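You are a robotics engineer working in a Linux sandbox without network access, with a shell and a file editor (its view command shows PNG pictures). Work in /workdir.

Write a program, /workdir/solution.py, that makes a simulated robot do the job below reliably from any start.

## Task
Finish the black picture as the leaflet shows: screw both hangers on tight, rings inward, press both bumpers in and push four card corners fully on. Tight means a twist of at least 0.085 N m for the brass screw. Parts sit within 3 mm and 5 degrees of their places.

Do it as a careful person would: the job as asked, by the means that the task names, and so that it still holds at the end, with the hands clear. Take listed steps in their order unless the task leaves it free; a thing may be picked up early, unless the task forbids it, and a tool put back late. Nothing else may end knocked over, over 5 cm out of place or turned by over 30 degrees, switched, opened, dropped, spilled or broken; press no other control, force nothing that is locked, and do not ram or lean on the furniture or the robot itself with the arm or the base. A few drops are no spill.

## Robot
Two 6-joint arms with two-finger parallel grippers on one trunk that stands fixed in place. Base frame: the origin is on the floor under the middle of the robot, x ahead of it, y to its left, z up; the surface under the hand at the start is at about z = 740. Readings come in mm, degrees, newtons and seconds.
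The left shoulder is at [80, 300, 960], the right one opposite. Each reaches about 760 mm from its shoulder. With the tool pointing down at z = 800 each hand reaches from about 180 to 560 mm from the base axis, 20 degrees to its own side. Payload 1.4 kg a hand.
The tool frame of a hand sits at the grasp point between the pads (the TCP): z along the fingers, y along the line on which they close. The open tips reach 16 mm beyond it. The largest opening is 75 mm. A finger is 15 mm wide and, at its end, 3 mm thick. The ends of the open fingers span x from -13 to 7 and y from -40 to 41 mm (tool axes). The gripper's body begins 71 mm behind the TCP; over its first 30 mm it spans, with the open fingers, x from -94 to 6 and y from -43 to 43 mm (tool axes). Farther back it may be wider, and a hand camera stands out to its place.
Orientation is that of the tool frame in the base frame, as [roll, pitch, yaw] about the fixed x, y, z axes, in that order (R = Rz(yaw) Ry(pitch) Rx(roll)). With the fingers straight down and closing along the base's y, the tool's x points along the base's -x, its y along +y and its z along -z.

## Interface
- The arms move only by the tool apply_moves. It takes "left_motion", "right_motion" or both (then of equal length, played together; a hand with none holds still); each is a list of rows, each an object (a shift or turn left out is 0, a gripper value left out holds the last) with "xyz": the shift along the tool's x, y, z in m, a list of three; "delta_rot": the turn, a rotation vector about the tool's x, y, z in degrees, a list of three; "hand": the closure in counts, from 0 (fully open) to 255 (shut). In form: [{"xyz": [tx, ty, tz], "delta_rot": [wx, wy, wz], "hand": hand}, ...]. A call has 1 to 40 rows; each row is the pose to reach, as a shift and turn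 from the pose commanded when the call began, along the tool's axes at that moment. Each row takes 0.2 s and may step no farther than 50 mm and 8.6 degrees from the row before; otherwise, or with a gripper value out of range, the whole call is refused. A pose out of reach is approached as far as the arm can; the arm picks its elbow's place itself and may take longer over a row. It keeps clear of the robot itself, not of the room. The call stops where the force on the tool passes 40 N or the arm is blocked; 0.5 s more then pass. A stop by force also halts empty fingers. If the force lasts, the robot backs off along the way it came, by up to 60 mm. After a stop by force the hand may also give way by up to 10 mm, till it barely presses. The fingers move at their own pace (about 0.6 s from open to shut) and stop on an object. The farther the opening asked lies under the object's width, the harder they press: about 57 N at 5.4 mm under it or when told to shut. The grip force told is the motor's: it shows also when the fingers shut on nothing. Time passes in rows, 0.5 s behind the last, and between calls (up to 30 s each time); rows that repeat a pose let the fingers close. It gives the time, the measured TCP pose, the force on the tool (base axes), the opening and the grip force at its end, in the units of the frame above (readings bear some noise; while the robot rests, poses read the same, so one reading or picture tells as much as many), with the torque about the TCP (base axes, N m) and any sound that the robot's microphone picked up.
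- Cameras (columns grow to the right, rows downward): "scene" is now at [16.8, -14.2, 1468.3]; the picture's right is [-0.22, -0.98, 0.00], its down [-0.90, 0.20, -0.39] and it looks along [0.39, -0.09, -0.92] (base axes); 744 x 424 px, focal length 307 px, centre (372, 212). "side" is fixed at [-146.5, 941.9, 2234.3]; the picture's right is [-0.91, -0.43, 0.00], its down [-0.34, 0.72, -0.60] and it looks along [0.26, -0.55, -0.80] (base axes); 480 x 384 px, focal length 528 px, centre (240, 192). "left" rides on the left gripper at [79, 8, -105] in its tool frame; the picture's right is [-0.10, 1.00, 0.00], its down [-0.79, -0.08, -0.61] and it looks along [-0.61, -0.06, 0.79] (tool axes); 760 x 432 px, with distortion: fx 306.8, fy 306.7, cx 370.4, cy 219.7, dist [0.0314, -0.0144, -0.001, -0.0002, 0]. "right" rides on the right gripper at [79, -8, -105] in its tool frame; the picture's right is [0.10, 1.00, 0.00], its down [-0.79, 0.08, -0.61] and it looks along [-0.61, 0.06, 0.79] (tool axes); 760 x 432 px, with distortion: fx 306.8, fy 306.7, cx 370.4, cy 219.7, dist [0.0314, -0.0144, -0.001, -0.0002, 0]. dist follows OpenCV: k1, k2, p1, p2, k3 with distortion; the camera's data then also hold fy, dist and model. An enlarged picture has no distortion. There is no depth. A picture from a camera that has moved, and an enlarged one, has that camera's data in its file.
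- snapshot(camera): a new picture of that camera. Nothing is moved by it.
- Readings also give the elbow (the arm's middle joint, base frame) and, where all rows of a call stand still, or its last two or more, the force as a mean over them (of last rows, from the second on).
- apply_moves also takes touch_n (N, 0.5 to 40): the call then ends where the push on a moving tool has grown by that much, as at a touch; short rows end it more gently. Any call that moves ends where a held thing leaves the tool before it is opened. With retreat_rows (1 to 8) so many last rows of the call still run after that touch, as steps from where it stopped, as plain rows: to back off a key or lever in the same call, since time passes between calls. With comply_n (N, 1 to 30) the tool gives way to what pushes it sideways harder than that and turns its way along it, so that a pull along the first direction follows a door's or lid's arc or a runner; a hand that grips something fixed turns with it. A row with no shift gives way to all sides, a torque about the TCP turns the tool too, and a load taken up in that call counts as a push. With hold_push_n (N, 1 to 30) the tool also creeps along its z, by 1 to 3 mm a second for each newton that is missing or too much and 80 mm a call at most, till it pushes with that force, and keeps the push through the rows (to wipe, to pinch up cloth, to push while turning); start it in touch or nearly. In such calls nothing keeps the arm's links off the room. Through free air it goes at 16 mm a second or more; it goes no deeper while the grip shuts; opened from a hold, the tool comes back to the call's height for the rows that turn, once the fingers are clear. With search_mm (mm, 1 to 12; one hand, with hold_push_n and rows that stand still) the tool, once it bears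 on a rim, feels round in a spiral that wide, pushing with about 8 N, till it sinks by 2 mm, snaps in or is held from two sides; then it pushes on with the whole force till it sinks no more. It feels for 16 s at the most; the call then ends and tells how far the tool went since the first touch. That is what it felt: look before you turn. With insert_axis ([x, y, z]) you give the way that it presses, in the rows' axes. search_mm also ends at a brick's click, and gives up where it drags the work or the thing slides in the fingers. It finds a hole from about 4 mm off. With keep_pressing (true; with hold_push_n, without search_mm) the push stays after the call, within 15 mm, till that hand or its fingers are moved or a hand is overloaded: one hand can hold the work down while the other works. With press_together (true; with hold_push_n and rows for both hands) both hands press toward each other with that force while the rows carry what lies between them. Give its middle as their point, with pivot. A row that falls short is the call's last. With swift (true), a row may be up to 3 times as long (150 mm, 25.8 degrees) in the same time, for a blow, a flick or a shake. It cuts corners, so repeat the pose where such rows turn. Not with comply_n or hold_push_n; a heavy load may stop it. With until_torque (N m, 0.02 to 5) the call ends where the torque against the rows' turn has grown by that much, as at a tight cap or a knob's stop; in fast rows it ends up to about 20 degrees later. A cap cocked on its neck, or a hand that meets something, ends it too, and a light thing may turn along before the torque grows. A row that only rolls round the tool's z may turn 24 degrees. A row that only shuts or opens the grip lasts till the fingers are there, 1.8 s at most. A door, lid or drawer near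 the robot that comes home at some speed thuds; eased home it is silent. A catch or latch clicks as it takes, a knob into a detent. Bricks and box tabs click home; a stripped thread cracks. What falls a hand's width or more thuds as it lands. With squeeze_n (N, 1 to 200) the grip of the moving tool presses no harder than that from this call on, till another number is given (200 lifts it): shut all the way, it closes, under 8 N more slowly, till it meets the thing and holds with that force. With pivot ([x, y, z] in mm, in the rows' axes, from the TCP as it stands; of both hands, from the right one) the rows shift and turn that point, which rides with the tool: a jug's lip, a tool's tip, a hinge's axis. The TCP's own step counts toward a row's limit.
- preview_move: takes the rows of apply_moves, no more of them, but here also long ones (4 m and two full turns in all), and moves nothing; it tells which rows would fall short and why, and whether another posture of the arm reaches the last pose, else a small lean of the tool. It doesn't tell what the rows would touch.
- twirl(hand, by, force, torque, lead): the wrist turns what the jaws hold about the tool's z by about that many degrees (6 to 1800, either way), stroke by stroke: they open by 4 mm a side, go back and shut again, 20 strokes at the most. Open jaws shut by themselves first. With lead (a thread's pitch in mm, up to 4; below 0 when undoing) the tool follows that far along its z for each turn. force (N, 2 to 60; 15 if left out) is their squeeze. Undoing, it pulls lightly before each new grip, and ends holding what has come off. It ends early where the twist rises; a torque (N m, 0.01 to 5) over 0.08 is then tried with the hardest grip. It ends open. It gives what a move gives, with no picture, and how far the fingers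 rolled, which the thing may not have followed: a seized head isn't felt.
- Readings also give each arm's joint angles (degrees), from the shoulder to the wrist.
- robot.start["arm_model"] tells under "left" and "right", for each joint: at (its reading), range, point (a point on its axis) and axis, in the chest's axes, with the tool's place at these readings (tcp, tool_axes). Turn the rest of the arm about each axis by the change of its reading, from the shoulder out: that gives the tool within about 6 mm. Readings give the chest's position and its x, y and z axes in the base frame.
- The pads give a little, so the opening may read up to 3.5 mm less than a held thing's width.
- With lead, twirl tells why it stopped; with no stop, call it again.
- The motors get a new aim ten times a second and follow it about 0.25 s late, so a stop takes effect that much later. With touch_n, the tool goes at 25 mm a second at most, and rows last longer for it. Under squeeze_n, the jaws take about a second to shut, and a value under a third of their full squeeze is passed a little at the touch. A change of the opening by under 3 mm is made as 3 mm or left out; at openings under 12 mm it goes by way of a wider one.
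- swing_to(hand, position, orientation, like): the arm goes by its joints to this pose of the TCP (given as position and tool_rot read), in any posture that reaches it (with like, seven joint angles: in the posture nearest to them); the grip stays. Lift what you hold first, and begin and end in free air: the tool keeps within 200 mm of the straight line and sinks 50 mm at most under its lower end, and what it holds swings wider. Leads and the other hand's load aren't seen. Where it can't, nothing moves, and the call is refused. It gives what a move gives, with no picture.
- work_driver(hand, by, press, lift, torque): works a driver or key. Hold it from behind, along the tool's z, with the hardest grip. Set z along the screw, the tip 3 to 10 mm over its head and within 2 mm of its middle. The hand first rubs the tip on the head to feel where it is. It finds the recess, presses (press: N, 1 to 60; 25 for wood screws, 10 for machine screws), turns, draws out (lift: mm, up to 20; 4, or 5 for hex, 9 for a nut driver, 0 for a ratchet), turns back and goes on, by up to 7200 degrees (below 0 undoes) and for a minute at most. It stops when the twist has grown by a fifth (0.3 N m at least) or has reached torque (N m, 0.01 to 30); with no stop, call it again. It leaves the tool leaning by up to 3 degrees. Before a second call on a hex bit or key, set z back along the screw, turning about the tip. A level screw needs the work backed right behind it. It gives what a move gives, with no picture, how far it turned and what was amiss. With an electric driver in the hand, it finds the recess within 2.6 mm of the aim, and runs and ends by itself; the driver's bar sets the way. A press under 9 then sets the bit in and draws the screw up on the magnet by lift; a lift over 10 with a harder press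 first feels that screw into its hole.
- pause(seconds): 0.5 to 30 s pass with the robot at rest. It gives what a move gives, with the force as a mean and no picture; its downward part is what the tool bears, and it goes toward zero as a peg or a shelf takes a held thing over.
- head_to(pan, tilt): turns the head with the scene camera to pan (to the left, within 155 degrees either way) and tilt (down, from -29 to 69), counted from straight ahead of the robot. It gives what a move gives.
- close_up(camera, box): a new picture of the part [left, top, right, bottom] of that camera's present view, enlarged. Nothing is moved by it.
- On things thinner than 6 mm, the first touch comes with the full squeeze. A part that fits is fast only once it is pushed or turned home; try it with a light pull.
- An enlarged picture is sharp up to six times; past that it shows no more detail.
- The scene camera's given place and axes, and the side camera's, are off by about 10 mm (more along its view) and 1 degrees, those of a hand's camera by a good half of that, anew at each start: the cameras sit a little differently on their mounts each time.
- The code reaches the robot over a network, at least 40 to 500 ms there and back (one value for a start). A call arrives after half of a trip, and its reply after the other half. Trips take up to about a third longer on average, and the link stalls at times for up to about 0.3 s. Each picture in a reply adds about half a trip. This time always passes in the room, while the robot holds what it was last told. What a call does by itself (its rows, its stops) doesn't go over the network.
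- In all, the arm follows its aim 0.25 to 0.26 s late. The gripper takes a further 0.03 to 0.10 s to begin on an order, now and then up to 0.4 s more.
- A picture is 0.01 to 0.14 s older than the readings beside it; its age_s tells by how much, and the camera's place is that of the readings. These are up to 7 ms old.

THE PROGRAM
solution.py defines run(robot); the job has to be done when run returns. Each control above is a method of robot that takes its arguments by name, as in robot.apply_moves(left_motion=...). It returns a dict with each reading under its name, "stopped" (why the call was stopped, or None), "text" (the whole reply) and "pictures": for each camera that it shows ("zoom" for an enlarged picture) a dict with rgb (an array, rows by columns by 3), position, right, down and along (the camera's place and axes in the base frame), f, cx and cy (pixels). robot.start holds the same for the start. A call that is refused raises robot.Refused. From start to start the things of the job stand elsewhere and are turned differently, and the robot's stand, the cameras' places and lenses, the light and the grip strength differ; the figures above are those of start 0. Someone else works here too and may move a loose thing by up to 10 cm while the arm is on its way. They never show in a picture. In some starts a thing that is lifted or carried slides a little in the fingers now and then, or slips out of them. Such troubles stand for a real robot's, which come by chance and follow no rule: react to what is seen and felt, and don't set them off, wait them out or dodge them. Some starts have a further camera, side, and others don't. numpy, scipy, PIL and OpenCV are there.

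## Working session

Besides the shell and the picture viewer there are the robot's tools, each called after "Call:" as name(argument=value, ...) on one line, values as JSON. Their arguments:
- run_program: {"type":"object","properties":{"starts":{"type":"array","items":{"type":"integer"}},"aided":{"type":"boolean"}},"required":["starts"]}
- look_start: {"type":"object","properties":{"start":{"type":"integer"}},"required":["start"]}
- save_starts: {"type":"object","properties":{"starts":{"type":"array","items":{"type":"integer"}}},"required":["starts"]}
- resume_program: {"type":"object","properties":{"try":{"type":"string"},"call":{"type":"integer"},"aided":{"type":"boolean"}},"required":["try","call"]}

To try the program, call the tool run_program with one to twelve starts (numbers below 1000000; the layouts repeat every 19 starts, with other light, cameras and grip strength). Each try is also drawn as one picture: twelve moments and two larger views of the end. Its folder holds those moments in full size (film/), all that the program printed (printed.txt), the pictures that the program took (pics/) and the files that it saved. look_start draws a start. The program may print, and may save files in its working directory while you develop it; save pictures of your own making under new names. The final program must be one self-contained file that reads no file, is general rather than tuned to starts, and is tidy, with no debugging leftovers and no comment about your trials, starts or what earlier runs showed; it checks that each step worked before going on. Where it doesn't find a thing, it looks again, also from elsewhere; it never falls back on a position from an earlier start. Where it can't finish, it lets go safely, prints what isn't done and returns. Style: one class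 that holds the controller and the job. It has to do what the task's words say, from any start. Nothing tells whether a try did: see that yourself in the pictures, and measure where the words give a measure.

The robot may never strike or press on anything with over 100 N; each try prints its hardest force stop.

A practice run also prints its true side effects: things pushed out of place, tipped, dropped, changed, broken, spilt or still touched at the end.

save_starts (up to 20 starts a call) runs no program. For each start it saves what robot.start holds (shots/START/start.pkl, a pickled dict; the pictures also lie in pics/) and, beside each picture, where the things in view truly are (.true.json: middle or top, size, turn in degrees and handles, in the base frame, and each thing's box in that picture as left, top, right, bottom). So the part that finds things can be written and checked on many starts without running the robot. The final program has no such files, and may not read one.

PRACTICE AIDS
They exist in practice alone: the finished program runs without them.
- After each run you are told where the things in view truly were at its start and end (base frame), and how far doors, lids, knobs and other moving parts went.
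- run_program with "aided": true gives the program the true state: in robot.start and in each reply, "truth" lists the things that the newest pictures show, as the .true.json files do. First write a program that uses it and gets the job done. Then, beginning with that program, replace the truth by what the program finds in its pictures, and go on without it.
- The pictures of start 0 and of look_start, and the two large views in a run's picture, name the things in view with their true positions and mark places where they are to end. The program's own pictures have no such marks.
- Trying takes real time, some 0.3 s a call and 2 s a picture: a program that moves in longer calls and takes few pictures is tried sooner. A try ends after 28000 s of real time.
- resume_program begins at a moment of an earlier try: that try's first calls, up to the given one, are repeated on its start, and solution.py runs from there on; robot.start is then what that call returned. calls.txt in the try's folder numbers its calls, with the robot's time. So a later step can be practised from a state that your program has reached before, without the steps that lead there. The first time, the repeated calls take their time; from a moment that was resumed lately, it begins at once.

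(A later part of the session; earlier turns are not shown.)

```bash
cd /workdir && wc -l src/*.py dev/*.py && cat mk.sh && cat src/a_geom.py src/b_shapes.py
```

```text
   183 src/a_geom.py
   138 src/b_shapes.py
   252 src/c_vision.py
   279 src/d_motion.py
   105 src/e_look.py
    84 src/f_survey.py
    91 src/g_plan.py
   163 src/h_handle.py
    52 dev/base0.py
    37 dev/base1.py
    20 dev/e1.py
    19 dev/e10.py
    32 dev/e11.py
    20 dev/e12.py
    23 dev/e13.py
    15 dev/e14.py
    12 dev/e15.py
    15 dev/e16.py
    28 dev/e17.py
    24 dev/e18.py
    25 dev/e19.py
    18 dev/e2.py
    23 dev/e20.py
    20 dev/e21.py
    20 dev/e22.py
    35 dev/e3.py
    13 dev/e4.py
    12 dev/e5.py
    14 dev/e6.py
     6 dev/e7.py
    22 dev/e8.py
    13 dev/e9.py
    22 dev/fake.py
    89 dev/hook.py
    26 dev/kin0.py
    57 dev/lib.py
    58 dev/off.py
    13 dev/t1.py
    38 dev/t10.py
    30 dev/t11.py
    13 dev/t12.py
     9 dev/t13.py
    14 dev/t14.py
    14 dev/t15.py
     8 dev/t16.py
     5 dev/t17.py
     9 dev/t18.py
    14 dev/t19.py
    20 dev/t2.py
    13 dev/t20.py
    15 dev/t21.py
    10 dev/t22.py
     8 dev/t23.py
    22 dev/t24.py
    11 dev/t25.py
    16 dev/t3.py
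    28 dev/t4.py
    44 dev/t5.py
    22 dev/t6.py
    24 dev/t7.py
    20 dev/t8.py
     8 dev/t9.py
    45 dev/x.py
  2538 total
#!/bin/bash
cd /workdir; cat src/[a-y]_*.py dev/hook.py "$@" > solution.py; python3 -m py_compile solution.py; date
"""Fits hangers, screws, bumpers and card corners to the black picture.

Lengths are in mm and angles in degrees. A pose is a 4 x 4 matrix; most
helpers also take stacks of them.
"""
import itertools
from types import SimpleNamespace as Record

import cv2
import numpy as np
from scipy.optimize import least_squares
from scipy.sparse.csgraph import dijkstra
from scipy.spatial import ConvexHull
from scipy.spatial.transform import Rotation


# ---------------------------------------------------------------- poses

def turn(axis, degrees):
    """The turn about 'x', 'y' or 'z'."""
    angle = np.radians(degrees)
    i, j = {'x': (1, 2), 'y': (2, 0), 'z': (0, 1)}[axis]
    pose = np.zeros(np.shape(angle) + (4, 4)) + np.eye(4)
    pose[..., i, i] = pose[..., j, j] = np.cos(angle)
    pose[..., j, i] = np.sin(angle)
    pose[..., i, j] = -pose[..., j, i]
    return pose


def shift(x=0.0, y=0.0, z=0.0):
    pose = np.zeros(np.broadcast(x, y, z).shape + (4, 4)) + np.eye(4)
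    pose[..., 0, 3], pose[..., 1, 3], pose[..., 2, 3] = x, y, z
    return pose


def pose_of(position, axes):
    pose = shift(*position)
    pose[:3, :3] = Rotation.from_matrix(axes).as_matrix()
    return pose


def twist(step):
    """The pose of a shift and a rotation vector, six numbers in all."""
    pose = shift(*step[:3])
    pose[:3, :3] = cv2.Rodrigues(np.radians(np.array(step[3:], float)))[0]
    return pose


def gap(pose, origin):
    """The shift and rotation vector that lead from origin to pose, in outer axes."""
    rotation = Rotation.from_matrix(pose[..., :3, :3] @ origin[..., :3, :3].swapaxes(-1, -2))
    return np.concatenate([pose[..., :3, 3] - origin[..., :3, 3], rotation.as_rotvec(degrees=True)], -1)


def stepped(pose, step):
    """The reverse of gap."""
    return shift(*pose[:3, 3]) @ twist(step) @ shift(*-pose[:3, 3]) @ pose


def carry(pose, points):
    """Points, given in the pose's axes, in outer axes."""
    points = np.asarray(points, float)
    if points.ndim == 1:
        return pose[..., :3, :3] @ points + pose[..., :3, 3]
    return points @ pose[..., :3, :3].swapaxes(-1, -2) + pose[..., None, :3, 3]


def norm(vectors):
    return np.linalg.norm(vectors, axis=-1)


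def unit(vectors):
    return vectors / np.maximum(norm(vectors), 1e-9)[..., None]


def wrap(degrees):
    return (degrees + 180) % 360 - 180


def heading(pose):
    return np.degrees(np.arctan2(pose[..., 1, 0], pose[..., 0, 0]))


inverse = np.linalg.inv


# ---------------------------------------------------------------- the robot

DOWN = turn('y', 180)
SHOULDER = (60.0, 300.0, 960.0)
SHOULDER_OUT, UPPER_ARM, FOREARM, WRIST = 20.0, 264.0, 252.25, 74.05
FOREARM_BEND = 13.772
WRIST_TO_TCP = np.array([43.97, 0.0, 166.28])
JOINT_LOW = np.array([-148.0, -88, 20, -88, -88, -118])
JOINT_HIGH = np.array([148.0, 118, 175, 88, 88, 118])
STICTION = np.array([0.2, 0.4, 0.4, 0.25, 0.25, 0.25])
STIFFNESS = np.array([1.4, 1.4, 1.4, 0.175, 0.175, 0.175])  # N m a degree
FULL_OPENING = 75.0
SHELF = (shift(20, 0, -850), np.array([195.0, 440, 22]))

# How an arm differs from its readings: six joint offsets, the sag of joints
# 2 to 5, the play of joint 1, the pose of its foot and that of its camera.
OFFSETS, SAG, PLAY, FOOT, MOUNT = slice(0, 6), slice(6, 10), 10, slice(11, 17), slice(17, 23)
FAULT_MEAN = np.r_[np.zeros(6), 0.04, 0.07, 0.65, 0.45, -0.09, np.zeros(12)]
FAULT_SPREAD = np.r_[1.5, 1.5, 1.5, 4, 3, 4, 0.04, 0.08, 0.2, 0.25, 0.03,
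                     20, 16, 4, 0.8, 0.8, 0.3, 5, 5, 6, 0.5, 0.5, 0.5]


def arm_frames(side, joints):
    """The tool's pose, the shoulder, the elbow and the pose of the wrist's first link."""
    swing, lift, bend, pitch, lean, roll = np.moveaxis(joints, -1, 0)
    upper = shift(SHOULDER[0], side * SHOULDER[1], SHOULDER[2]) @ turn('z', swing) @ shift(SHOULDER_OUT)
    elbow = upper @ turn('y', lift) @ shift(z=UPPER_ARM)
    wrist = elbow @ turn('y', bend - FOREARM_BEND) @ shift(z=FOREARM) @ turn('y', pitch + FOREARM_BEND - 180)
    tool = wrist @ shift(z=-WRIST) @ turn('x', lean) @ turn('z', roll) @ DOWN @ shift(*WRIST_TO_TCP)
    return tool, upper[..., :3, 3], elbow[..., :3, 3], wrist


def arm_joints(side, tool):
    """The joint angles for a tool pose; out of reach, they break the limits."""
    hub = carry(tool, -WRIST_TO_TCP) - np.multiply(SHOULDER, (1, side, 1))
    swing = np.degrees(np.arctan2(hub[..., 1], hub[..., 0]))
    local = turn('z', -swing) @ tool @ DOWN
    total = np.arctan2(local[..., 0, 2], local[..., 2, 2])
    lean = -np.arcsin(np.clip(local[..., 1, 2], -1, 1))
    roll = np.arctan2(local[..., 1, 0], local[..., 1, 1])
    out = np.hypot(hub[..., 0], hub[..., 1]) - SHOULDER_OUT + WRIST * np.sin(total)
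    up = hub[..., 2] + WRIST * np.cos(total)
    bend = np.arccos(np.clip((out**2 + up**2 - UPPER_ARM**2 - FOREARM**2) / (2 * UPPER_ARM * FOREARM), -1, 1))
    lift = np.arctan2(out, up) - np.arctan2(FOREARM * np.sin(bend), UPPER_ARM + FOREARM * np.cos(bend))
    lift, bend, total, lean, roll = np.degrees([lift, bend + np.radians(FOREARM_BEND), total, lean, roll])
    return np.stack([swing, lift, bend, wrap(total + 180 - lift - bend), lean, roll], -1)


def gravity_torques(side, joints):
    """What the arm's own weight loads on joints 2 to 5, in N m."""
    tool, shoulder, elbow, wrist = arm_frames(side, joints)
    knuckle, hub = wrist[..., :3, 3], carry(tool, -WRIST_TO_TCP)
    weights = [(14.4, (shoulder + elbow) / 2), (9.6, (elbow + knuckle) / 2), (4.6, knuckle),
               (3.9, carry(wrist, [40, 0, -WRIST])), (7.4, carry(tool, [-35, 0, -90]))]
    torques = []
    for first, pivot, column in ((0, shoulder, 1), (1, elbow, 1), (2, knuckle, 1), (3, hub, 0)):
        moment = sum(weight * (point - pivot) for weight, point in weights[first:]) / 1000
        torques.append(moment[..., 0] * wrist[..., 1, column] - moment[..., 1] * wrist[..., 0, column])
    return np.stack(torques, -1)


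def force_torques(side, joints, point, force):
    """The joint torques, in N m, of a force (base axes) at a point of the tool."""
    points = carry(arm_frames(side, joints[..., None, :] + np.vstack([np.zeros(6), 0.1 * np.eye(6)]))[0], point)
    return (points[..., 1:, :] - points[..., :1, :]) @ force / np.radians(0.1) / 1000


def joint_errors(side, faults, joints, slack=0.0):
    """By how much the joints truly lie beyond their readings."""
    errors = np.zeros(np.shape(joints)) + faults[OFFSETS]
    errors[..., 0] += faults[PLAY] * slack
    errors[..., 1:5] += faults[SAG] * gravity_torques(side, joints)
    return errors


def foot_pose(side, faults):
    foot = shift(*np.multiply(SHOULDER, (1, side, 1)))
    return foot @ twist(faults[FOOT]) @ inverse(foot)


def beads(start, end, count, radius):
    """A row of spheres (x, y, z, radius)."""
    return np.c_[np.linspace(start, end, count), np.full(count, float(radius))]


def hand_spheres(side, opening):
    """Spheres in tool axes that cover the fingers, the gripper and its camera."""
    finger = np.vstack([beads((4.5, 1.5, 13.5), (-5.5, 1.5, 13.5), 3, 2.2), beads((3.5, 2, 7), (-10, 2, 7), 3, 3.2),
                        beads((2.5, 2.5, -1), (-16, 2.5, -1), 3, 4.5), beads((1, 3.5, -12), (-24, 3.5, -12), 3, 6.5),
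                        beads((-2, 6, -28), (-36, 6, -28), 3, 10), beads((-5, 10, -52), (-55, 10, -52), 3, 16)])
    finger[:, 1] += opening / 2
    body = [beads((x, -32, -86), (x, 32, -86), 3, 21) for x in (-8, -44, -80)]
    camera = (83, 8 * side, -110)
    return np.vstack([finger, finger * (1, -1, 1, 1), *body, beads((-44, 0, -115), (-44, 0, -175), 3, 38),
                      beads((10, 0, -130), camera, 3, 13), beads(camera, camera, 1, 26)])


# ---------------------------------------------------------------- the things

def brick(x, y, z):
    return np.array(list(itertools.product(x, y, z)), float)


def circle(radius, x=0.0, y=0.0, z=0.0, count=24):
    angles = np.arange(count) * 2 * np.pi / count
    return np.c_[x + radius * np.cos(angles), y + radius * np.sin(angles), np.full(count, float(z))]


def lathe(*profile):
    return np.vstack([circle(radius, z=z) for radius, z in profile])


def wire(points, radius):
    """One round rod for each stretch between the points."""
    rods = []
        across = np.linalg.svd((b - a)[None])[2][1:]
        rim = circle(radius, count=10)[:, :2] @ across
        rods.append(np.vstack([a + rim, b + rim]))
    return rods


def shape(name, pieces, pitch, loops=(), **more):
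    """A thing made of convex pieces, with flat loops drawn on it.

    The pitch is the spacing of the points at which its outline is tested.
    """
    points = np.vstack(list(pieces) + [loop for loop, _ in loops])
    middle = (points.min(0) + points.max(0)) / 2
    few = points[np.unique((points @ brick(*[(-1, 0.01, 1.02)] * 3).T).argmax(0))]
    return Record(name=name, pieces=pieces, loops=loops, pitch=pitch, points=points, few=few,
                  middle=middle, radius=norm(points - middle).max(), **more)


def pinches(place, width, pad, pitches, squeeze, flips=(0, 180)):
    """Ways to pinch a thing across the y axis of a place on it, with the pad's point there.

    The grips are the thing's poses in tool axes.
    """
    return [Record(grip=inverse(place @ DOWN @ turn('y', pitch) @ turn('z', flip) @ shift(*np.negative(pad))),
                   width=width, squeeze=squeeze, pitch=pitch) for pitch in pitches for flip in flips]


def resting(model, *turns):
    """The poses in which the thing, so turned, stands on the origin."""
    turns = np.array(turns)
    x, y, _ = carry(turns, model.middle).T
    return shift(-x, -y, -carry(turns, model.points)[..., 2].min(1)) @ turns


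TABLE_Z, BOARD_Z, PICTURE_Z = 740.0, 751.0, 824.0
PICTURE_HALF, PICTURE_THICKNESS = np.array([125.0, 100.0]), 22.0
SCREW_HOLES = ((35.75, 85.25), (35.75, -85.25))
BUMPER_HOLES = ((-109.4, 30.1), (-109.4, -30.1))
QUADRANTS = ((1, 1), (-1, 1), (-1, -1), (1, -1))
UPRIGHT, ROUND, ALL_ROUND = np.eye(4), turn('z', np.arange(0.0, 360, 10)), np.arange(-180.0, 180, 5)

# The picture's origin is in the middle of its back, with x toward its top.
PICTURE = shape('picture', [], 5, [(np.c_[np.multiply((124.2, 98.7), QUADRANTS), np.zeros(4)], 1)]
                + [(circle(2.6, *hole, count=16), -1) for hole in SCREW_HOLES + BUMPER_HOLES])
# How yellow its back is: the rim, the tape, the panel and the label, as (near, far, half width, shade).
PICTURE_PATTERN = ((-125, 125, 100, 1.0), (-105, 105, 79, 2.0), (-81, 81, 56, 0.9), (50, 72, 25, 0.0))

# Of each part: the turns that leave it alike, the play of the open fingers round it, its holds, the ways in
# which it may rest (the first is nearest to how it is fitted) and the tilts from which it may drop into a rest.
RING_PLANE = shift(13.6, 0, 2.8) @ turn('y', -58)
RING = carry(RING_PLANE, [(x, y, 0) for x, y in ((0, -9.5), (11.8, -9.5), (18, -6.5), (20.6, 0),
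                                                 (18, 6.5), (11.8, 9.5), (0, 9.5))])
HANGER = shape('hanger', [brick((-8.5, 15.4), (-7, 7), (0, 1.45)), brick((11.8, 15.4), (-7, 7), (1.5, 4.4))]
               + wire(RING, 1.1), 1.2, [(circle(3.05, z=1.45, count=16), 0), (circle(3.05, count=16)[::-1], 0)],
               alike=UPRIGHT[None], play=6, wobble=2, tilts=[UPRIGHT],
               holds=pinches(RING_PLANE @ shift(8.5) @ turn('y', 58), 21.2, (0.5, 0, 10), ALL_ROUND, 25)
               + pinches(shift(-1, 0, 0.7), 14, (0, 0, 12), ALL_ROUND, 25))
HANGER.rests = resting(HANGER, UPRIGHT, turn('y', 63), turn('y', 210), turn('x', 80), turn('x', -80))

SCREW = shape('screw', [lathe((1.8, 0), (2.5, 0.9), (2.5, 12)), lathe((4.5, 12), (4.5, 14.8), (3.6, 16))], 0.7,
              [(circle(2.85, z=16, count=16), 0)], alike=ROUND, play=6, wobble=4, tilts=[UPRIGHT],
              holds=pinches(shift(z=13.4), 9, (0, 0, 11.5), ALL_ROUND, 25, (0,)))
SCREW.rests = resting(SCREW, UPRIGHT, turn('y', 80), turn('y', 180))

BUMPER = shape('bumper', [lathe((1, 0), (2.4, 2.4), (2.4, 6)), lathe((7.5, 6), (7.5, 13), (5.3, 15.6))], 1,
               [(circle(5.3, z=15.6, count=16), 0)], alike=ROUND, play=6, wobble=2,
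               tilts=turn('y', np.array([0.0, 14, -14])),
               holds=pinches(shift(z=10.3), 15, (0, 0, 12), ALL_ROUND, 25, (0,)))
BUMPER.rests = resting(BUMPER, UPRIGHT, turn('y', 90), turn('y', 180), turn('y', 43))

# A corner stands on its mouth with its tip along z. It is held by its faces or, very gently, by a wall's ends.
CORNER_FACE = np.array([(x, 13.55, z) for x, z in ((-34.2, 0), (-36.8, 3.6), (0, 40.3), (36.8, 3.6), (34.2, 0))])
CORNER_FACES = [CORNER_FACE, CORNER_FACE * (-1, -1, 1)]
CORNER_TIP, CORNER_DEPTH = np.array([0, 0, 40.3]), 37.8
CORNER = shape('corner', [np.vstack(CORNER_FACES)], 2, [(face, 0) for face in CORNER_FACES],
               alike=turn('z', np.array([0.0, 180])), play=6, wobble=0.4,
               tilts=[UPRIGHT] + [turn('y', way) @ turn('x', -28) @ turn('y', -way) for way in (0, 110, -110)],
               holds=pinches(shift(z=31), 27, (0, 0, 11), np.arange(-50.0, 51, 10), 18, (0,))
               + pinches(shift(25, 0, 7), 27, (0, 0, 11), np.arange(80.0, 151, 10), 10)
               + [hold for wall in (45, -45) for pitch in np.arange(-40.0, 71, 5) for hold in pinches(
                   shift(z=3.55) @ turn('y', wall) @ shift(0, 2, 23) @ turn('y', -90) @ turn('x', -90),
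                   52, (0, 0, np.interp(pitch, (20, 60), (4, 10))), [pitch], 9)])
CORNER.rests = resting(CORNER, turn('x', 90), UPRIGHT, turn('y', 135))

PARTS_BOARD = shape('parts board', [brick((-130, 130), (-110, 110), (-11, 0))], 8)
CORNER_BOARD = shape('corner board', [brick((-120, 120), (-110, 110), (-11, 0))], 8)
LEAFLET_LEAN = turn('y', 31)
LEAFLET = shape('leaflet', [carry(LEAFLET_LEAN, brick((0, 1), (-212, 212), (0, 300)))], 12)
BLOCK = shape('tool block', [brick((-35, 35), (-52.5, 52.5), (0, 70))], 4)
DRIVER = shape('driver', [np.vstack([circle(radius, 15 * x, 15 * y, z, 12) for x, y in QUADRANTS
                                     for radius, z in ((2, 111), (6, 115), (6, 216), (2, 220))])], 4,
               alike=turn('z', np.array([0.0, 90, 180, 270])), play=12,
               holds=pinches(shift(z=170), 42, (-8, 0, -8), np.arange(-100.0, 101, 5), 200, (0,)))
FINGER_END = np.array([(6.3, 0, -6), (6.3, 0, 13.2), (4.5, 0, 15), (-5.3, 0, 15), (-24, 0, -6),
                       (5.8, 6, -6), (5.8, 2.3, 13), (4.2, 1.8, 14.7), (-5.3, 1.8, 14.7), (-22, 4, -6)])
FINGER = np.vstack([FINGER_END, brick((-70, 7), (0, 26), (-60,))])
PALM = brick((-94, 8), (-66, 66), (-100, -60))
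FINGERS = shape('fingers', [(FINGER_END + (0, FULL_OPENING / 2, 0)) * (1, sign, 1) for sign in (1, -1)], 0.5)




def corner_seat(quadrant):
    """The pose of a fitted corner in the picture's axes."""
    return (shift(*PICTURE_HALF * quadrant, -PICTURE_THICKNESS / 2) @ turn('z', np.degrees(np.arctan2(*quadrant[::-1])))
            @ turn('y', 90) @ turn('z', 90) @ shift(z=-CORNER_DEPTH))


def corner_entries():
    """Poses, from its seat, in which a corner hangs partly on; and how much worse each is than straight and deep."""
    poses, costs = [], []
    for skew, aside, depth in itertools.product((0, 9, -9, 17, -17, 25, -25), (0, 8, -8, 15, -15, 19, -19), (15, 19, 23)):
        widest = max(depth * np.tan(np.radians(45 + sign * skew)) + sign * aside for sign in (1, -1))
        if abs(aside) + depth < CORNER_DEPTH - 3 and widest < 33:
            poses.append(shift(z=CORNER_DEPTH) @ turn('y', skew) @ shift(-aside, 0, -depth))
            costs.append(0.01 * abs(skew) + 0.005 * abs(aside) + 0.03 * (23 - depth))
    return np.array(poses), np.array(costs)
```

```bash
cd /workdir && cat src/c_vision.py src/d_motion.py
```

```text
# ---------------------------------------------------------------- pictures

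def view_of(picture, pose):
    """A picture together with the pose of the camera that took it."""
    return Record(image=picture['rgb'].astype(np.float32), pose=pose, hidden=np.zeros(picture['rgb'].shape[:2], np.uint8),
                  focal=np.array([picture['f'], picture.get('fy', picture['f'])], float),
                  centre=np.array([picture['cx'], picture['cy']], float) - 0.5,
                  distortion=np.array(picture.get('dist', np.zeros(5)), float))


def project(view, points):
    local = (points - view.pose[:3, 3]) @ view.pose[:3, :3]
    x, y = np.moveaxis(local[..., :2] / np.maximum(local[..., 2:], 1), -1, 0)
    k1, k2, p1, p2, _ = view.distortion
    square = np.minimum(x * x + y * y, 2.6)
    gain = 1 + k1 * square + k2 * square**2
    bent = [x * gain + 2 * p1 * x * y + p2 * (square + 2 * x * x),
            y * gain + 2 * p2 * x * y + p1 * (square + 2 * y * y)]
    return np.stack(bent, -1) * view.focal + view.centre


def rays(view, pixels):
    flat = (np.reshape(pixels, (-1, 1, 2)) - view.centre) / view.focal
    flat = cv2.undistortPoints(flat, np.eye(3), view.distortion).reshape(-1, 2)
    return unit(np.c_[flat, np.ones(len(flat))] @ view.pose[:3, :3].T)


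def on_level(view, pixels, z):
    """Where the pixels' rays meet the level z."""
    along = rays(view, pixels)
    return view.pose[:3, 3] + along * ((z - view.pose[2, 3]) / along[:, 2])[:, None]


def in_picture(view, pixels, margin=0.0):
    size = np.array(view.image.shape[1::-1])
    return ((pixels >= margin) & (pixels <= size - 1 - margin)).all(-1)


def sample(image, pixels):
    pixels = pixels.astype(np.float32)
    return cv2.remap(image, pixels[..., 0], pixels[..., 1], cv2.INTER_LINEAR, borderMode=cv2.BORDER_REPLICATE)


def blur(image, sigma):
    return cv2.GaussianBlur(image, (0, 0), sigma)


def aimed_view(view, point, reach, grain):
    """The view as by a camera aimed at the point, at grain mm a pixel."""
    along = point - view.pose[:3, 3]
    right = unit(np.cross(view.pose[:3, 1], along))
    axes = np.c_[right, np.cross(unit(along), right), unit(along)]
    half, focal = int(reach / grain), norm(along) / grain
    row, column = np.mgrid[-half:half + 1, -half:half + 1]
    pixels = project(view, view.pose[:3, 3] + np.dstack([column, row, np.full(row.shape, focal)]) @ axes.T)
    image = sample(blur(view.image, max(0.3, 0.45 * view.focal[0] / focal)), pixels)
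    return Record(image=image, pose=pose_of(view.pose[:3, 3], axes), focal=np.full(2, focal),
                  centre=np.full(2, float(half)), distortion=np.zeros(5), hidden=~in_view(view, pixels))


def outline(view, model, pose, coarseness=1.0):
    """Points of the model's outline in this view, their outward normals in the picture and their shades.

    A shade of 1 says that the inside is the brighter side, -1 the darker, 0 either.
    """
    starts, ends, owners, shades, hulls = [], [], [], [], []
    for index, piece in enumerate(model.pieces):
        pixels = project(view, carry(pose, piece))
        order = cv2.convexHull(pixels.astype(np.float32), returnPoints=False).ravel()
        hulls.append(pixels[order])
        starts.append(piece[order])
        ends.append(piece[np.roll(order, -1)])
        owners += [index] * len(order)
        shades += [0] * len(order)
    eye = carry(inverse(pose), view.pose[:3, 3])
    for loop, shade in model.loops:
        if unit(np.cross(loop[1] - loop[0], loop[2] - loop[1])) @ unit(eye - loop[0]) > 0.1:
            starts.append(np.roll(loop, -1, 0))
            ends.append(loop)
            owners += [-1] * len(loop)
            shades += [shade] * len(loop)
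    if not starts:
        return np.zeros((0, 3)), np.zeros((0, 2)), np.zeros(0)
    starts, ends, owners = np.vstack(starts), np.vstack(ends), np.array(owners)
    lengths = norm(np.cross(ends - starts, unit(starts - eye))) / (model.pitch * coarseness)
    lengths = np.maximum(lengths, np.where(owners < 0, 1 / coarseness, 1e-6))
    marks = np.arange(0.5, lengths.sum())
    edge = np.searchsorted(np.cumsum(lengths), marks)
    left = (np.cumsum(lengths)[edge] - marks) / lengths[edge]
    points = ends[edge] + (starts - ends)[edge] * left[:, None]
    tangents = unit(project(view, carry(pose, ends)) - project(view, carry(pose, starts)))[edge]
    normals = tangents[:, ::-1] * (1, -1)
    beyond = project(view, carry(pose, points)) + normals * 0.2 * view.focal[0] / norm(eye)
    free = np.ones(len(points), bool)
    for index, hull in enumerate(hulls):
        outward = (np.roll(hull, -1, 0) - hull)[:, ::-1] * (1, -1)
        covered = (beyond @ outward.T < (hull * outward).sum(1)).all(1)
        free &= ~covered | (owners[edge] == index) | (owners[edge] < 0)
    return points[free], normals[free], np.array(shades)[edge][free]


def hide(view, pieces, rim=2):
    """Marks what the convex pieces cover in the view as not to be trusted."""
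    for piece in pieces:
        hull = cv2.convexHull(np.clip(project(view, piece), -1e4, 1e4).astype(np.int32))
        cv2.fillConvexPoly(view.hidden, hull, 1)
        cv2.polylines(view.hidden, [hull], True, 1, 2 * rim)


def in_view(view, pixels):
    """Which of the pixels lie in the picture and are not hidden."""
    inside = in_picture(view, pixels, 3)
    column, row = np.rint(pixels * inside[..., None]).astype(int).T
    return inside & (view.hidden[row, column].T == 0)


def edge_field(image, faint=2.5):
    """Edge directions as complex numbers of the doubled angle, near 1 in size at clear edges."""
    smooth = blur(image, 0.7)
    slope = (cv2.Sobel(smooth, -1, 1, 0) + 1j * cv2.Sobel(smooth, -1, 0, 1)) / 8
    return (slope**2).sum(2) / ((np.abs(slope)**2).sum(2) + faint**2)


def search(view, model, poses, reach, grain, keep=4):
    """Slides each pose up to reach over its level; gives the best matches as (score, pose)."""
    centre = np.mean([carry(pose, model.middle) for pose in poses], 0)
    near = aimed_view(view, centre, reach + 1.5 * model.radius + 8 * grain, grain)
    field = (edge_field(near.image, 6.0) * ~near.hidden).astype(np.complex64)
    span = int(reach / grain)
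    windows = np.lib.stride_tricks.sliding_window_view(field, (2 * span + 1, 2 * span + 1))
    matches = []
    for pose in poses:
        points, normals, _ = outline(near, model, pose, 1.6)
        if len(points) < 8:
            continue
        corner = np.clip(np.rint(project(near, carry(pose, points))).astype(int) - span, 0, len(windows) - 1)
        wanted = ((normals[:, 0] - 1j * normals[:, 1])**2).astype(np.complex64)
        scores = np.tensordot(wanted, windows[corner[:, 1], corner[:, 0]], 1).real / len(points)
        row, column = np.unravel_index(scores.argmax(), scores.shape)
        middle = carry(pose, model.middle)
        found = on_level(near, project(near, middle) + (column - span, row - span), middle[2])[0]
        matches.append((float(scores.max()), shift(*(found - middle)) @ pose))
    return sorted(matches, key=lambda match: -match[0])[:keep]


def nearest_edges(view, pixels, normals, shades, reach):
    """How far along each normal the likeliest edge lies, and how clear it is (0 to 1)."""
    steps = np.arange(-np.ceil(reach) - 1.5, np.ceil(reach) + 1.6, 0.5)
    line = pixels[:, None] + normals[:, None] * steps[:, None]
    side = normals[:, None, ::-1] * (1, -1)
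    strips = [sample(view.image, line + side * k) for k in (-1.2, 0, 1.2)]
    profile = sum(strips) / 3
    across = norm(profile[:, 4:] + profile[:, 3:-1] - profile[:, 1:-3] - profile[:, :-4]) / 3
    along = norm(strips[2] - strips[0])[:, 2:-2] / 2.4
    before, here, after = across[:, :-2], across[:, 1:-1], across[:, 2:]
    clear = np.clip((here**2 - along[:, 1:-1]**2) / (here**2 + along[:, 1:-1]**2 + 9), 0, 1)
    merit = clear * np.sqrt(here) * np.exp(-(steps[3:-3] / reach)**2) * ((here >= before) & (here > after))
    merit *= (profile[:, 5:-1] - profile[:, 1:-5]).sum(2) * shades[:, None] <= 0
    best = np.arange(len(pixels)), merit.argmax(1)
    curve = np.minimum(before[best] + after[best] - 2 * here[best], -1e-6)
    offsets = steps[3:-3][best[1]] + np.clip((before[best] - after[best]) / curve / 4, -0.3, 0.3)
    return offsets, clear[best] * (merit[best] > 0)


def align(view, model, pose, doubt, reaches):
    """Fits the model's outline to the edges in the view.

    The doubt is the covariance of the pose as stepped() moves it; the reaches
    are the search widths in pixels. Gives the pose, its new doubt and the
    share of the outline that lies on clear edges.
    """
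    prior, firmness, score = pose, inverse(doubt), 0.0
    for reach in reaches:
        points, normals, shades = outline(view, model, pose)
        pixels = project(view, carry(pose, points))
        seen = in_view(view, pixels)
        if seen.sum() < 12:
            return Record(pose=prior, doubt=inverse(firmness), score=0.0, seen=0.0)
        points, normals, pixels = points[seen], normals[seen], pixels[seen]
        offsets, clear = nearest_edges(view, pixels, normals, shades[seen], reach)
        world = carry(pose, points)
        motions = [axis for axis in np.eye(3)] + [np.radians(np.cross(axis, world - pose[:3, 3])) for axis in np.eye(3)]
        slopes = np.array([((project(view, world + 0.01 * motion) - pixels) * normals).sum(1) * 100
                           for motion in motions]).T
        step, drift = np.zeros(6), gap(pose, prior)
        for width in np.maximum(np.array([1, 0.5, 0.25, 0.15]) * reach, 0.6):
            weights = clear / (1 + ((offsets - slopes @ step) / width)**2)**2 / (2 * width)**2
            doubt = inverse(slopes.T * weights @ slopes + firmness)
            step = doubt @ (slopes.T @ (weights * offsets) - firmness @ drift)
        pose = stepped(pose, step)
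        score = np.mean(clear * np.exp(-((offsets - slopes @ step) / 1.5)**2))
    return Record(pose=pose, doubt=doubt, score=score, seen=seen.mean())


def merge(pose, doubt, fit, eye, scatter=0.25):
    """Weighs a pose against a fit seen from the eye, whose depth is little sure. Gives the pose and its doubt."""
    sight = np.r_[fit.pose[:3, 3] - eye, 0, 0, 0]
    noise = fit.doubt + spread(*[scatter] * 3, 0.5, 0.5, 0.5) + np.outer(sight, sight) * 0.012**2
    gain = doubt @ inverse(doubt + noise)
    return stepped(pose, gain @ gap(fit.pose, pose)), doubt - gain @ doubt


def spread(*sigmas):
    return np.diag(np.square(np.array(sigmas, float)))


def whitener(doubt):
    return inverse(np.linalg.cholesky(doubt))


def plan_view(view, z, low, high, grain):
    """The level z as seen from above, with the place of each pixel."""
    x, y = np.meshgrid(np.arange(low[0], high[0], grain), np.arange(low[1], high[1], grain))
    places = np.dstack([x, y, np.full(x.shape, z)])
    pixels = project(view, places)
    return sample(view.image, pixels) * in_picture(view, pixels)[..., None], places


def tints(image):
    """How much redder than green, and how much greener than blue, each pixel is."""
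    red, green, blue = np.moveaxis(np.log(image + 8), -1, 0)
    return red - green, green - blue


def patches(mask, opening=0, least=1):
    """The pixels (column, row) of each patch of the mask, the largest first."""
    mask = mask.astype(np.uint8)
    if opening:
        mask = cv2.morphologyEx(mask, cv2.MORPH_OPEN, np.ones((opening, opening), np.uint8))
    _, labels, stats, _ = cv2.connectedComponentsWithStats(mask)
    return [np.argwhere(labels == label)[:, ::-1] for label in 1 + np.argsort(-stats[1:, 4]) if stats[label, 4] >= least]


def match_pattern(plan, places, pattern, yaws):
    """The score and pose at which a pattern of shaded rectangles fits a plan view best."""
    grain = places[0, 1, 0] - places[0, 0, 0]
    half = int((np.abs(pattern).max() + 25) / grain)
    y, x = np.mgrid[-half:half + 1, -half:half + 1] * grain
    matches = []
    for yaw in yaws:
        local = (x + 1j * y) * np.exp(-1j * np.radians(yaw))
        template = np.zeros(x.shape, np.float32)
        for near, far, width, shade in pattern:
            template[(local.real > near) & (local.real < far) & (np.abs(local.imag) < width)] = shade
        _, score, _, (column, row) = cv2.minMaxLoc(cv2.matchTemplate(plan, blur(template, 0.8), cv2.TM_CCOEFF_NORMED))
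        matches.append((score, shift(*places[row + half, column + half]) @ turn('z', yaw)))
    return max(matches, key=lambda match: match[0])


ARM_SCATTER = spread(0.35, 0.35, 0.3, 0.12, 0.12, 0.15)


class PictureFitter:
    """The robot's controller and the job."""

    def __init__(self, robot):
        self.robot = robot
        self.reply = robot.start
        self.arms = [self.new_arm('right', -1), self.new_arm('left', 1)]
        self.lenses = dict(robot.start['pictures'])
        self.boxes = {}
        self.parts = []
        self.picture = None
        self.scene_pose = None
        self.random = np.random.default_rng(0)
        self.take_in(robot.start)

    # ------------------------------------------------------------ readings

    def new_arm(self, name, side):
        picture = self.robot.start['pictures'].get(name) or self.robot.snapshot(camera=name)['pictures'][name]
        read = self.read_pose(name)
        return Record(name=name, side=side, mount=inverse(read) @ self.given_pose(picture),
                      faults=FAULT_MEAN.copy(), sightings=[], finger_sighting=None, calibrated=False,
                      aim=arm_joints(side, read), slack=np.zeros(6), stiction=STICTION.copy(), held=None, grip=None,
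                      weight=0.0)

    @staticmethod
    def given_pose(picture):
        return pose_of(picture['position'], np.c_[picture['right'], picture['down'], picture['along']])

    def read_pose(self, name):
        axes = Rotation.from_euler('xyz', self.reply[name + '_tool_rot'], degrees=True).as_matrix()
        return pose_of(self.reply[name + '_position'], axes)

    def take_in(self, reply):
        self.reply = reply
        for arm in self.arms:
            arm.joints = arm_joints(arm.side, self.read_pose(arm.name))
            arm.opening = reply[arm.name + '_grip_width']
            arm.force = np.array(reply[arm.name + '_contact_force'])

    def other(self, arm):
        return self.arms[arm is self.arms[0]]

    def tool(self, arm, joints=None, faults=None, slack=0.0):
        """Where the tool truly is at these joint readings, by default the present ones."""
        faults = arm.faults if faults is None else faults
        if joints is None:
            joints, slack = arm.joints, arm.slack[0]
        true = joints + joint_errors(arm.side, faults, joints, slack)
        return foot_pose(arm.side, faults) @ arm_frames(arm.side, true)[0]

    def camera(self, arm):
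        """The true pose of the hand's camera in tool axes."""
        return arm.mount @ twist(arm.faults[MOUNT])

    def joints_for(self, arm, tool):
        """The joint readings at which the tool truly has this pose."""
        true = arm_joints(arm.side, inverse(foot_pose(arm.side, arm.faults)) @ tool)
        return true - joint_errors(arm.side, arm.faults, true - joint_errors(arm.side, arm.faults, true))

    # ------------------------------------------------------------ free space

    def set_box(self, name, pose, low, high):
        low, high = np.array(low, float), np.array(high, float)
        self.boxes[name] = (inverse(pose @ shift(*(low + high) / 2)), (high - low) / 2)

    @staticmethod
    def box_distance(box, points):
        beyond = np.abs(points @ box[0][:3, :3].T + box[0][:3, 3]) - box[1]
        outside = np.maximum(beyond, 0)
        deepest = np.maximum(np.maximum(beyond[..., 0], beyond[..., 1]), beyond[..., 2])
        return np.sqrt(np.einsum('...i,...i', outside, outside)) + np.minimum(deepest, 0)

    @staticmethod
    def limit_margin(joints):
        return np.minimum(joints - JOINT_LOW, JOINT_HIGH - joints).min(-1)

    def spheres(self, arm, joints, opening=None):
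        """Centres and radii of spheres over the hand, the wrist and, as the last seven, the forearm."""
        tool, _, elbow, wrist = arm_frames(arm.side, joints + joint_errors(arm.side, arm.faults, joints))
        hand = hand_spheres(arm.side, arm.opening if opening is None else opening)
        motors = np.array([(0, 0, 0, 48), (45, 0, -35, 38), (55, 0, -WRIST, 42)])
        forearm = np.linspace(elbow, wrist[..., :3, 3], 7, endpoint=False, axis=-2)
        centres = np.concatenate([carry(tool, hand[:, :3]), carry(wrist, motors[:, :3]), forearm], -2)
        return centres, np.r_[hand[:, 3], motors[:, 3], 55, 50, np.full(5, 42)]

    def obstacles(self, ignore=()):
        """The boxes round everything known, but for the named things."""
        boxes = [box for name, box in self.boxes.items() if name not in ignore]
        for part in self.parts:
            if part.name not in ignore and part.pose is not None and not any(arm.held is part for arm in self.arms):
                for points in filter(len, (part.model.pieces[0], np.vstack([np.zeros((0, 3))] + part.model.pieces[1:]))):
                    axes = part.pose @ RING_PLANE if part.model is HANGER and len(points) > 8 else part.pose
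                    local = carry(inverse(axes) @ part.pose, points)
                    boxes.append((inverse(axes @ shift(*(local.min(0) + local.max(0)) / 2)), np.ptp(local, axis=0) / 2))
        return boxes

    def clearance(self, arm, joints, opening=None, ignore=(), loaded=False, fine=False):
        """For each row of joints, how far the arm keeps from everything known; below 0 it doesn't fit.

        For fine work, the fingertips' distances count several times.
        """
        joints = np.atleast_2d(joints)
        result = np.full(len(joints), -99.0)
        valid = np.flatnonzero(self.limit_margin(joints) > 0)
        if len(valid) == 0:
            return result
        joints = joints[valid]
        centres, radii = self.spheres(arm, joints, opening)
        room = (self.box_distance(SHELF, centres) - radii).min(1)
        _, shoulder, elbow, _ = arm_frames(arm.side, joints)
        bulk = np.flatnonzero(radii[:-7] > 9)
        for point in [shoulder - (0, 0, 55), *np.linspace(shoulder, elbow, 5)]:
            room = np.minimum(room, (norm(centres[:, bulk] - point[:, None]) - radii[bulk] - 48).min(1))
        bulk = np.flatnonzero(radii > 9)
        for point, radius in zip(*self.spheres(self.other(arm), self.other(arm).joints)):
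            if radius > 25:
                room = np.minimum(room, (norm(centres[:, bulk] - point) - radii[bulk] - radius - 45).min(1))
        centres = carry(foot_pose(arm.side, arm.faults), centres)
        if loaded and arm.held:
            load = arm.held.model.few
            centres = np.concatenate([centres, carry(self.tool(arm, joints) @ arm.grip, load)], 1)
            radii = np.r_[radii, np.ones(len(load))]
        gain = np.clip(20 / radii, 1, 8) if fine else 1
        for box in self.obstacles(ignore):
            near = np.flatnonzero(self.box_distance(box, centres[:, [0, 46, 52, 58, -1]]).min(1) < 170)
            if len(near):
                room[near] = np.minimum(room[near], ((self.box_distance(box, centres[near]) - radii) * gain).min(1))
        result[valid] = room
        return result

    def in_sight(self, eyes, point, ignore=()):
        """Which of the eyes see the point past everything known."""
        line = np.linspace(point + 12 * unit(eyes - point), eyes, 40, axis=-2)
        boxes = [SHELF] + [box for name, box in self.boxes.items() if name not in ignore]
        return np.min([self.box_distance(box, line).min(-1) for box in boxes], 0) > 3

    def plan_path(self, arm, goal):
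        """Joint waypoints from here to the goal that keep well clear of everything known."""
        ends = np.clip([arm.joints, goal], JOINT_LOW + 0.1, JOINT_HIGH - 0.1)
        end_tools = self.tool(arm, ends)
        end_room = self.clearance(arm, ends, loaded=True)
        random = np.random.default_rng(0)
        for margin, count in ((18, 60), (12, 200), (5, 400)):
            margin += 0 if arm.calibrated else 25
            lifted = self.joints_for(arm, shift(z=np.array([25.0, 60, 120]))[:, None] @ end_tools).reshape(-1, 6)
            drawn = self.joints_for(arm, end_tools @ shift(z=np.array([-40.0, -100]))[:, None]).reshape(-1, 6)
            between = ends[0] + (ends[1] - ends[0]) * random.random((count, 6))
            between += random.normal((0, -12, 0, 0, 0, 0), (15, 25, 30, 30, 20, 20), (count, 6)) * random.random((count, 1))
            nodes = np.vstack([lifted, drawn, between])
            free = (self.limit_margin(nodes) > 2) & (self.clearance(arm, nodes, loaded=True) > margin)
            nodes = np.vstack([ends, nodes[free]])
            cost = norm((nodes[:, None] - nodes) * (1.3, 1.2, 1, 1, 1, 1)) + 5
            cost[np.diag_indices(len(nodes))] = 0
            passed = set()
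            for _ in range(400):
                before = dijkstra(cost, indices=0, return_predecessors=True)[1]
                route = [1]
                while route[0] > 0:
                    route.insert(0, before[route[0]])
                if route[0] < 0:
                    break
                legs = [leg for leg in zip(route, route[1:]) if leg not in passed]
                if not legs:
                    return nodes[route]
                a, b = legs[-1]
                leg = np.linspace(nodes[a], nodes[b], int(cost[a, b] / 2.5) + 2)
                away = norm(self.tool(arm, leg)[:, None, :3, 3] - end_tools[:, :3, 3])
                wanted = np.minimum(margin, (end_room - 1.5 + 0.12 * away).min(1))
                if (self.clearance(arm, leg, loaded=True) >= wanted).all():
                    passed.add((a, b))
                else:
                    cost[a, b] = cost[b, a] = 0
        return None

    # ------------------------------------------------------------ moving

    def send(self, arm, aims, opening=None, **options):
        """Plays joint aims as rows. Tells whether they all ran."""
        aims = np.clip(aims, JOINT_LOW + 0.3, JOINT_HIGH - 0.3)
        for first in range(0, len(aims), 40):
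            batch = aims[first:first + 40]
            poses = inverse(arm_frames(arm.side, arm.aim)[0]) @ arm_frames(arm.side, batch)[0]
            rows = [{'xyz': (step[:3] / 1000).tolist(), 'delta_rot': step[3:].tolist()}
                    for step in gap(poses, np.eye(4)).round(4)]
            if opening is not None:
                rows[0]['hand'] = round(255 * (1 - opening / FULL_OPENING))
            self.take_in(self.robot.apply_moves(**{arm.name + '_motion': rows}, **options))
            if self.reply['stopped'] or 'out of reach' in self.reply['text']:
                arm.aim, arm.slack = arm.joints, np.zeros(6)
                return False
            arm.aim = batch[-1]
        return True

    def rows_along(self, arm, waypoints, stride):
        """Joint rows along the waypoints that start and end gently, stride mm apart at the most."""
        fine = np.vstack([np.linspace(a, b, 30) for a, b in zip(waypoints, waypoints[1:])])
        poses = arm_frames(arm.side, fine)[0]
        steps = gap(poses[1:], poses[:-1])
        spent = np.r_[0, np.cumsum(np.maximum(norm(steps[:, :3]) / stride, norm(steps[:, 3:]) / min(7, stride / 2)))]
        ease = min(0.4, spent[-1] / 4)
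        marks = np.linspace(ease, spent[-1] - ease, int(np.ceil(spent[-1] - 2 * ease)) + 1)
        marks = np.r_[marks, spent[-1]] if spent[-1] > 1 else spent[-1:]
        return np.array([np.interp(marks, spent, column) for column in fine.T]).T

    @staticmethod
    def droop(arm, joints):
        """By how much the joints must aim beyond their place to bear the load in the hand."""
        if not arm.weight:
            return 0.0
        return force_torques(arm.side, joints, carry(arm.grip, arm.held.model.middle), (0, 0, arm.weight)) / STIFFNESS

    def push(self, arm, tool, point, force, stride=10.0, hold=0):
        """Aims the joints so that the tool, were it at this pose, would press with the force at its point."""
        joints = self.joints_for(arm, tool)
        aim = (joints + arm.slack * arm.stiction + self.droop(arm, joints)
               + force_torques(arm.side, joints, point, np.array(force, float)) / STIFFNESS)
        return self.send(arm, np.vstack([self.rows_along(arm, [arm.aim, aim], stride)] + [aim] * hold))

    def follow(self, arm, rows, opening=None, touching=False):
        """Takes the joints through the rows, aiming ahead of each joint by its friction."""
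        slacks, slack, before = [], arm.slack, arm.joints
        for row in rows:
            slack, before = np.where(np.abs(row - before) > 0.015, np.sign(row - before), slack), row
            slacks.append(slack)
        aims = rows + np.array(slacks) * arm.stiction + self.droop(arm, rows)
        lead_in = self.rows_along(arm, [arm.aim, aims[0]], 40)[:-1]
        reversed_by = slack - arm.slack
        if not self.send(arm, np.vstack([lead_in, aims]), opening):
            return False
        arm.slack = slack
        lag = rows[-1] - arm.joints
        if not touching and np.abs(lag).max() < 3:
            arm.stiction = np.clip(arm.stiction + 0.03 * np.clip(lag, -0.4, 0.4) * reversed_by, 0.08, 0.8)
            arm.aim = arm.joints + slack * arm.stiction + self.droop(arm, arm.joints)
        return True

    def travel(self, arm, goal, opening=None):
        """Goes to the joint goal by a free way."""
        path = self.plan_path(arm, goal)
        return path is not None and self.follow(arm, self.rows_along(arm, path, 36 if arm.held else 42), opening)

    def glide(self, arm, *tools, stride=12.0, opening=None, touching=False):
        """Goes in straight lines through the tool poses."""
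        tools = [self.tool(arm), *tools]
        poses = [stepped(a, gap(b, a) * share) for a, b in zip(tools, tools[1:]) for share in (0.25, 0.5, 0.75, 1)]
        path = np.vstack([arm.joints, self.joints_for(arm, np.array(poses))])
        return self.follow(arm, self.rows_along(arm, path, stride), opening, touching)

    def settle(self, arm, tool, point, tolerance=0.3, weights=(1, 1, 0.6), tries=6):
        """Nudges the tool until its point (tool axes) is where it would be at the given pose.

        Each nudge uses few joints, and by choice those that need not reverse against their friction.
        """
        goal, weights = tool @ shift(*point), np.r_[weights, 0.25, 0.25, 0.25]
        for attempt in range(tries + 1):
            error = gap(goal, self.tool(arm) @ shift(*point)) * weights
            if (norm(error[:3]) < tolerance and norm(error[3:]) < 0.4) or attempt == tries:
                break
            poses = self.tool(arm, arm.joints + np.vstack([np.zeros(6), 0.1 * np.eye(6)])) @ shift(*point)
            slopes = (gap(poses[1:], poses[0]) * weights * 10).T
            choices = []
            for used in itertools.product((0, 1), repeat=6):
                part = slopes * used
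                nudge = np.linalg.solve(part.T @ part + 0.05 * np.eye(6), part.T @ error)
                risk = np.where(nudge * arm.slack < 0, 0.06, 0.015) * norm(part.T)
                choices.append((norm(part @ nudge - error)**2 + risk @ risk + 0.05 * nudge @ nudge, tuple(nudge)))
            nudge = np.array(min(choices[1:])[1])
            self.follow(arm, self.rows_along(arm, [arm.joints, arm.joints + nudge], 8))
        return norm(error[:3])

    def set_jaws(self, arm, opening, squeeze=200.0):
        self.send(arm, np.array([arm.aim] * 2), min(opening, FULL_OPENING), squeeze_n=squeeze)

    def park(self, arm):
        """Folds the arm away, out of the scene camera's view and the other arm's way."""
        rest = np.array([52.0 * arm.side, -22, 112, 84, 0, -20 * arm.side])
        return np.abs(arm.joints - rest).max() < 4 or self.travel(arm, rest) or self.travel(arm, rest)
```

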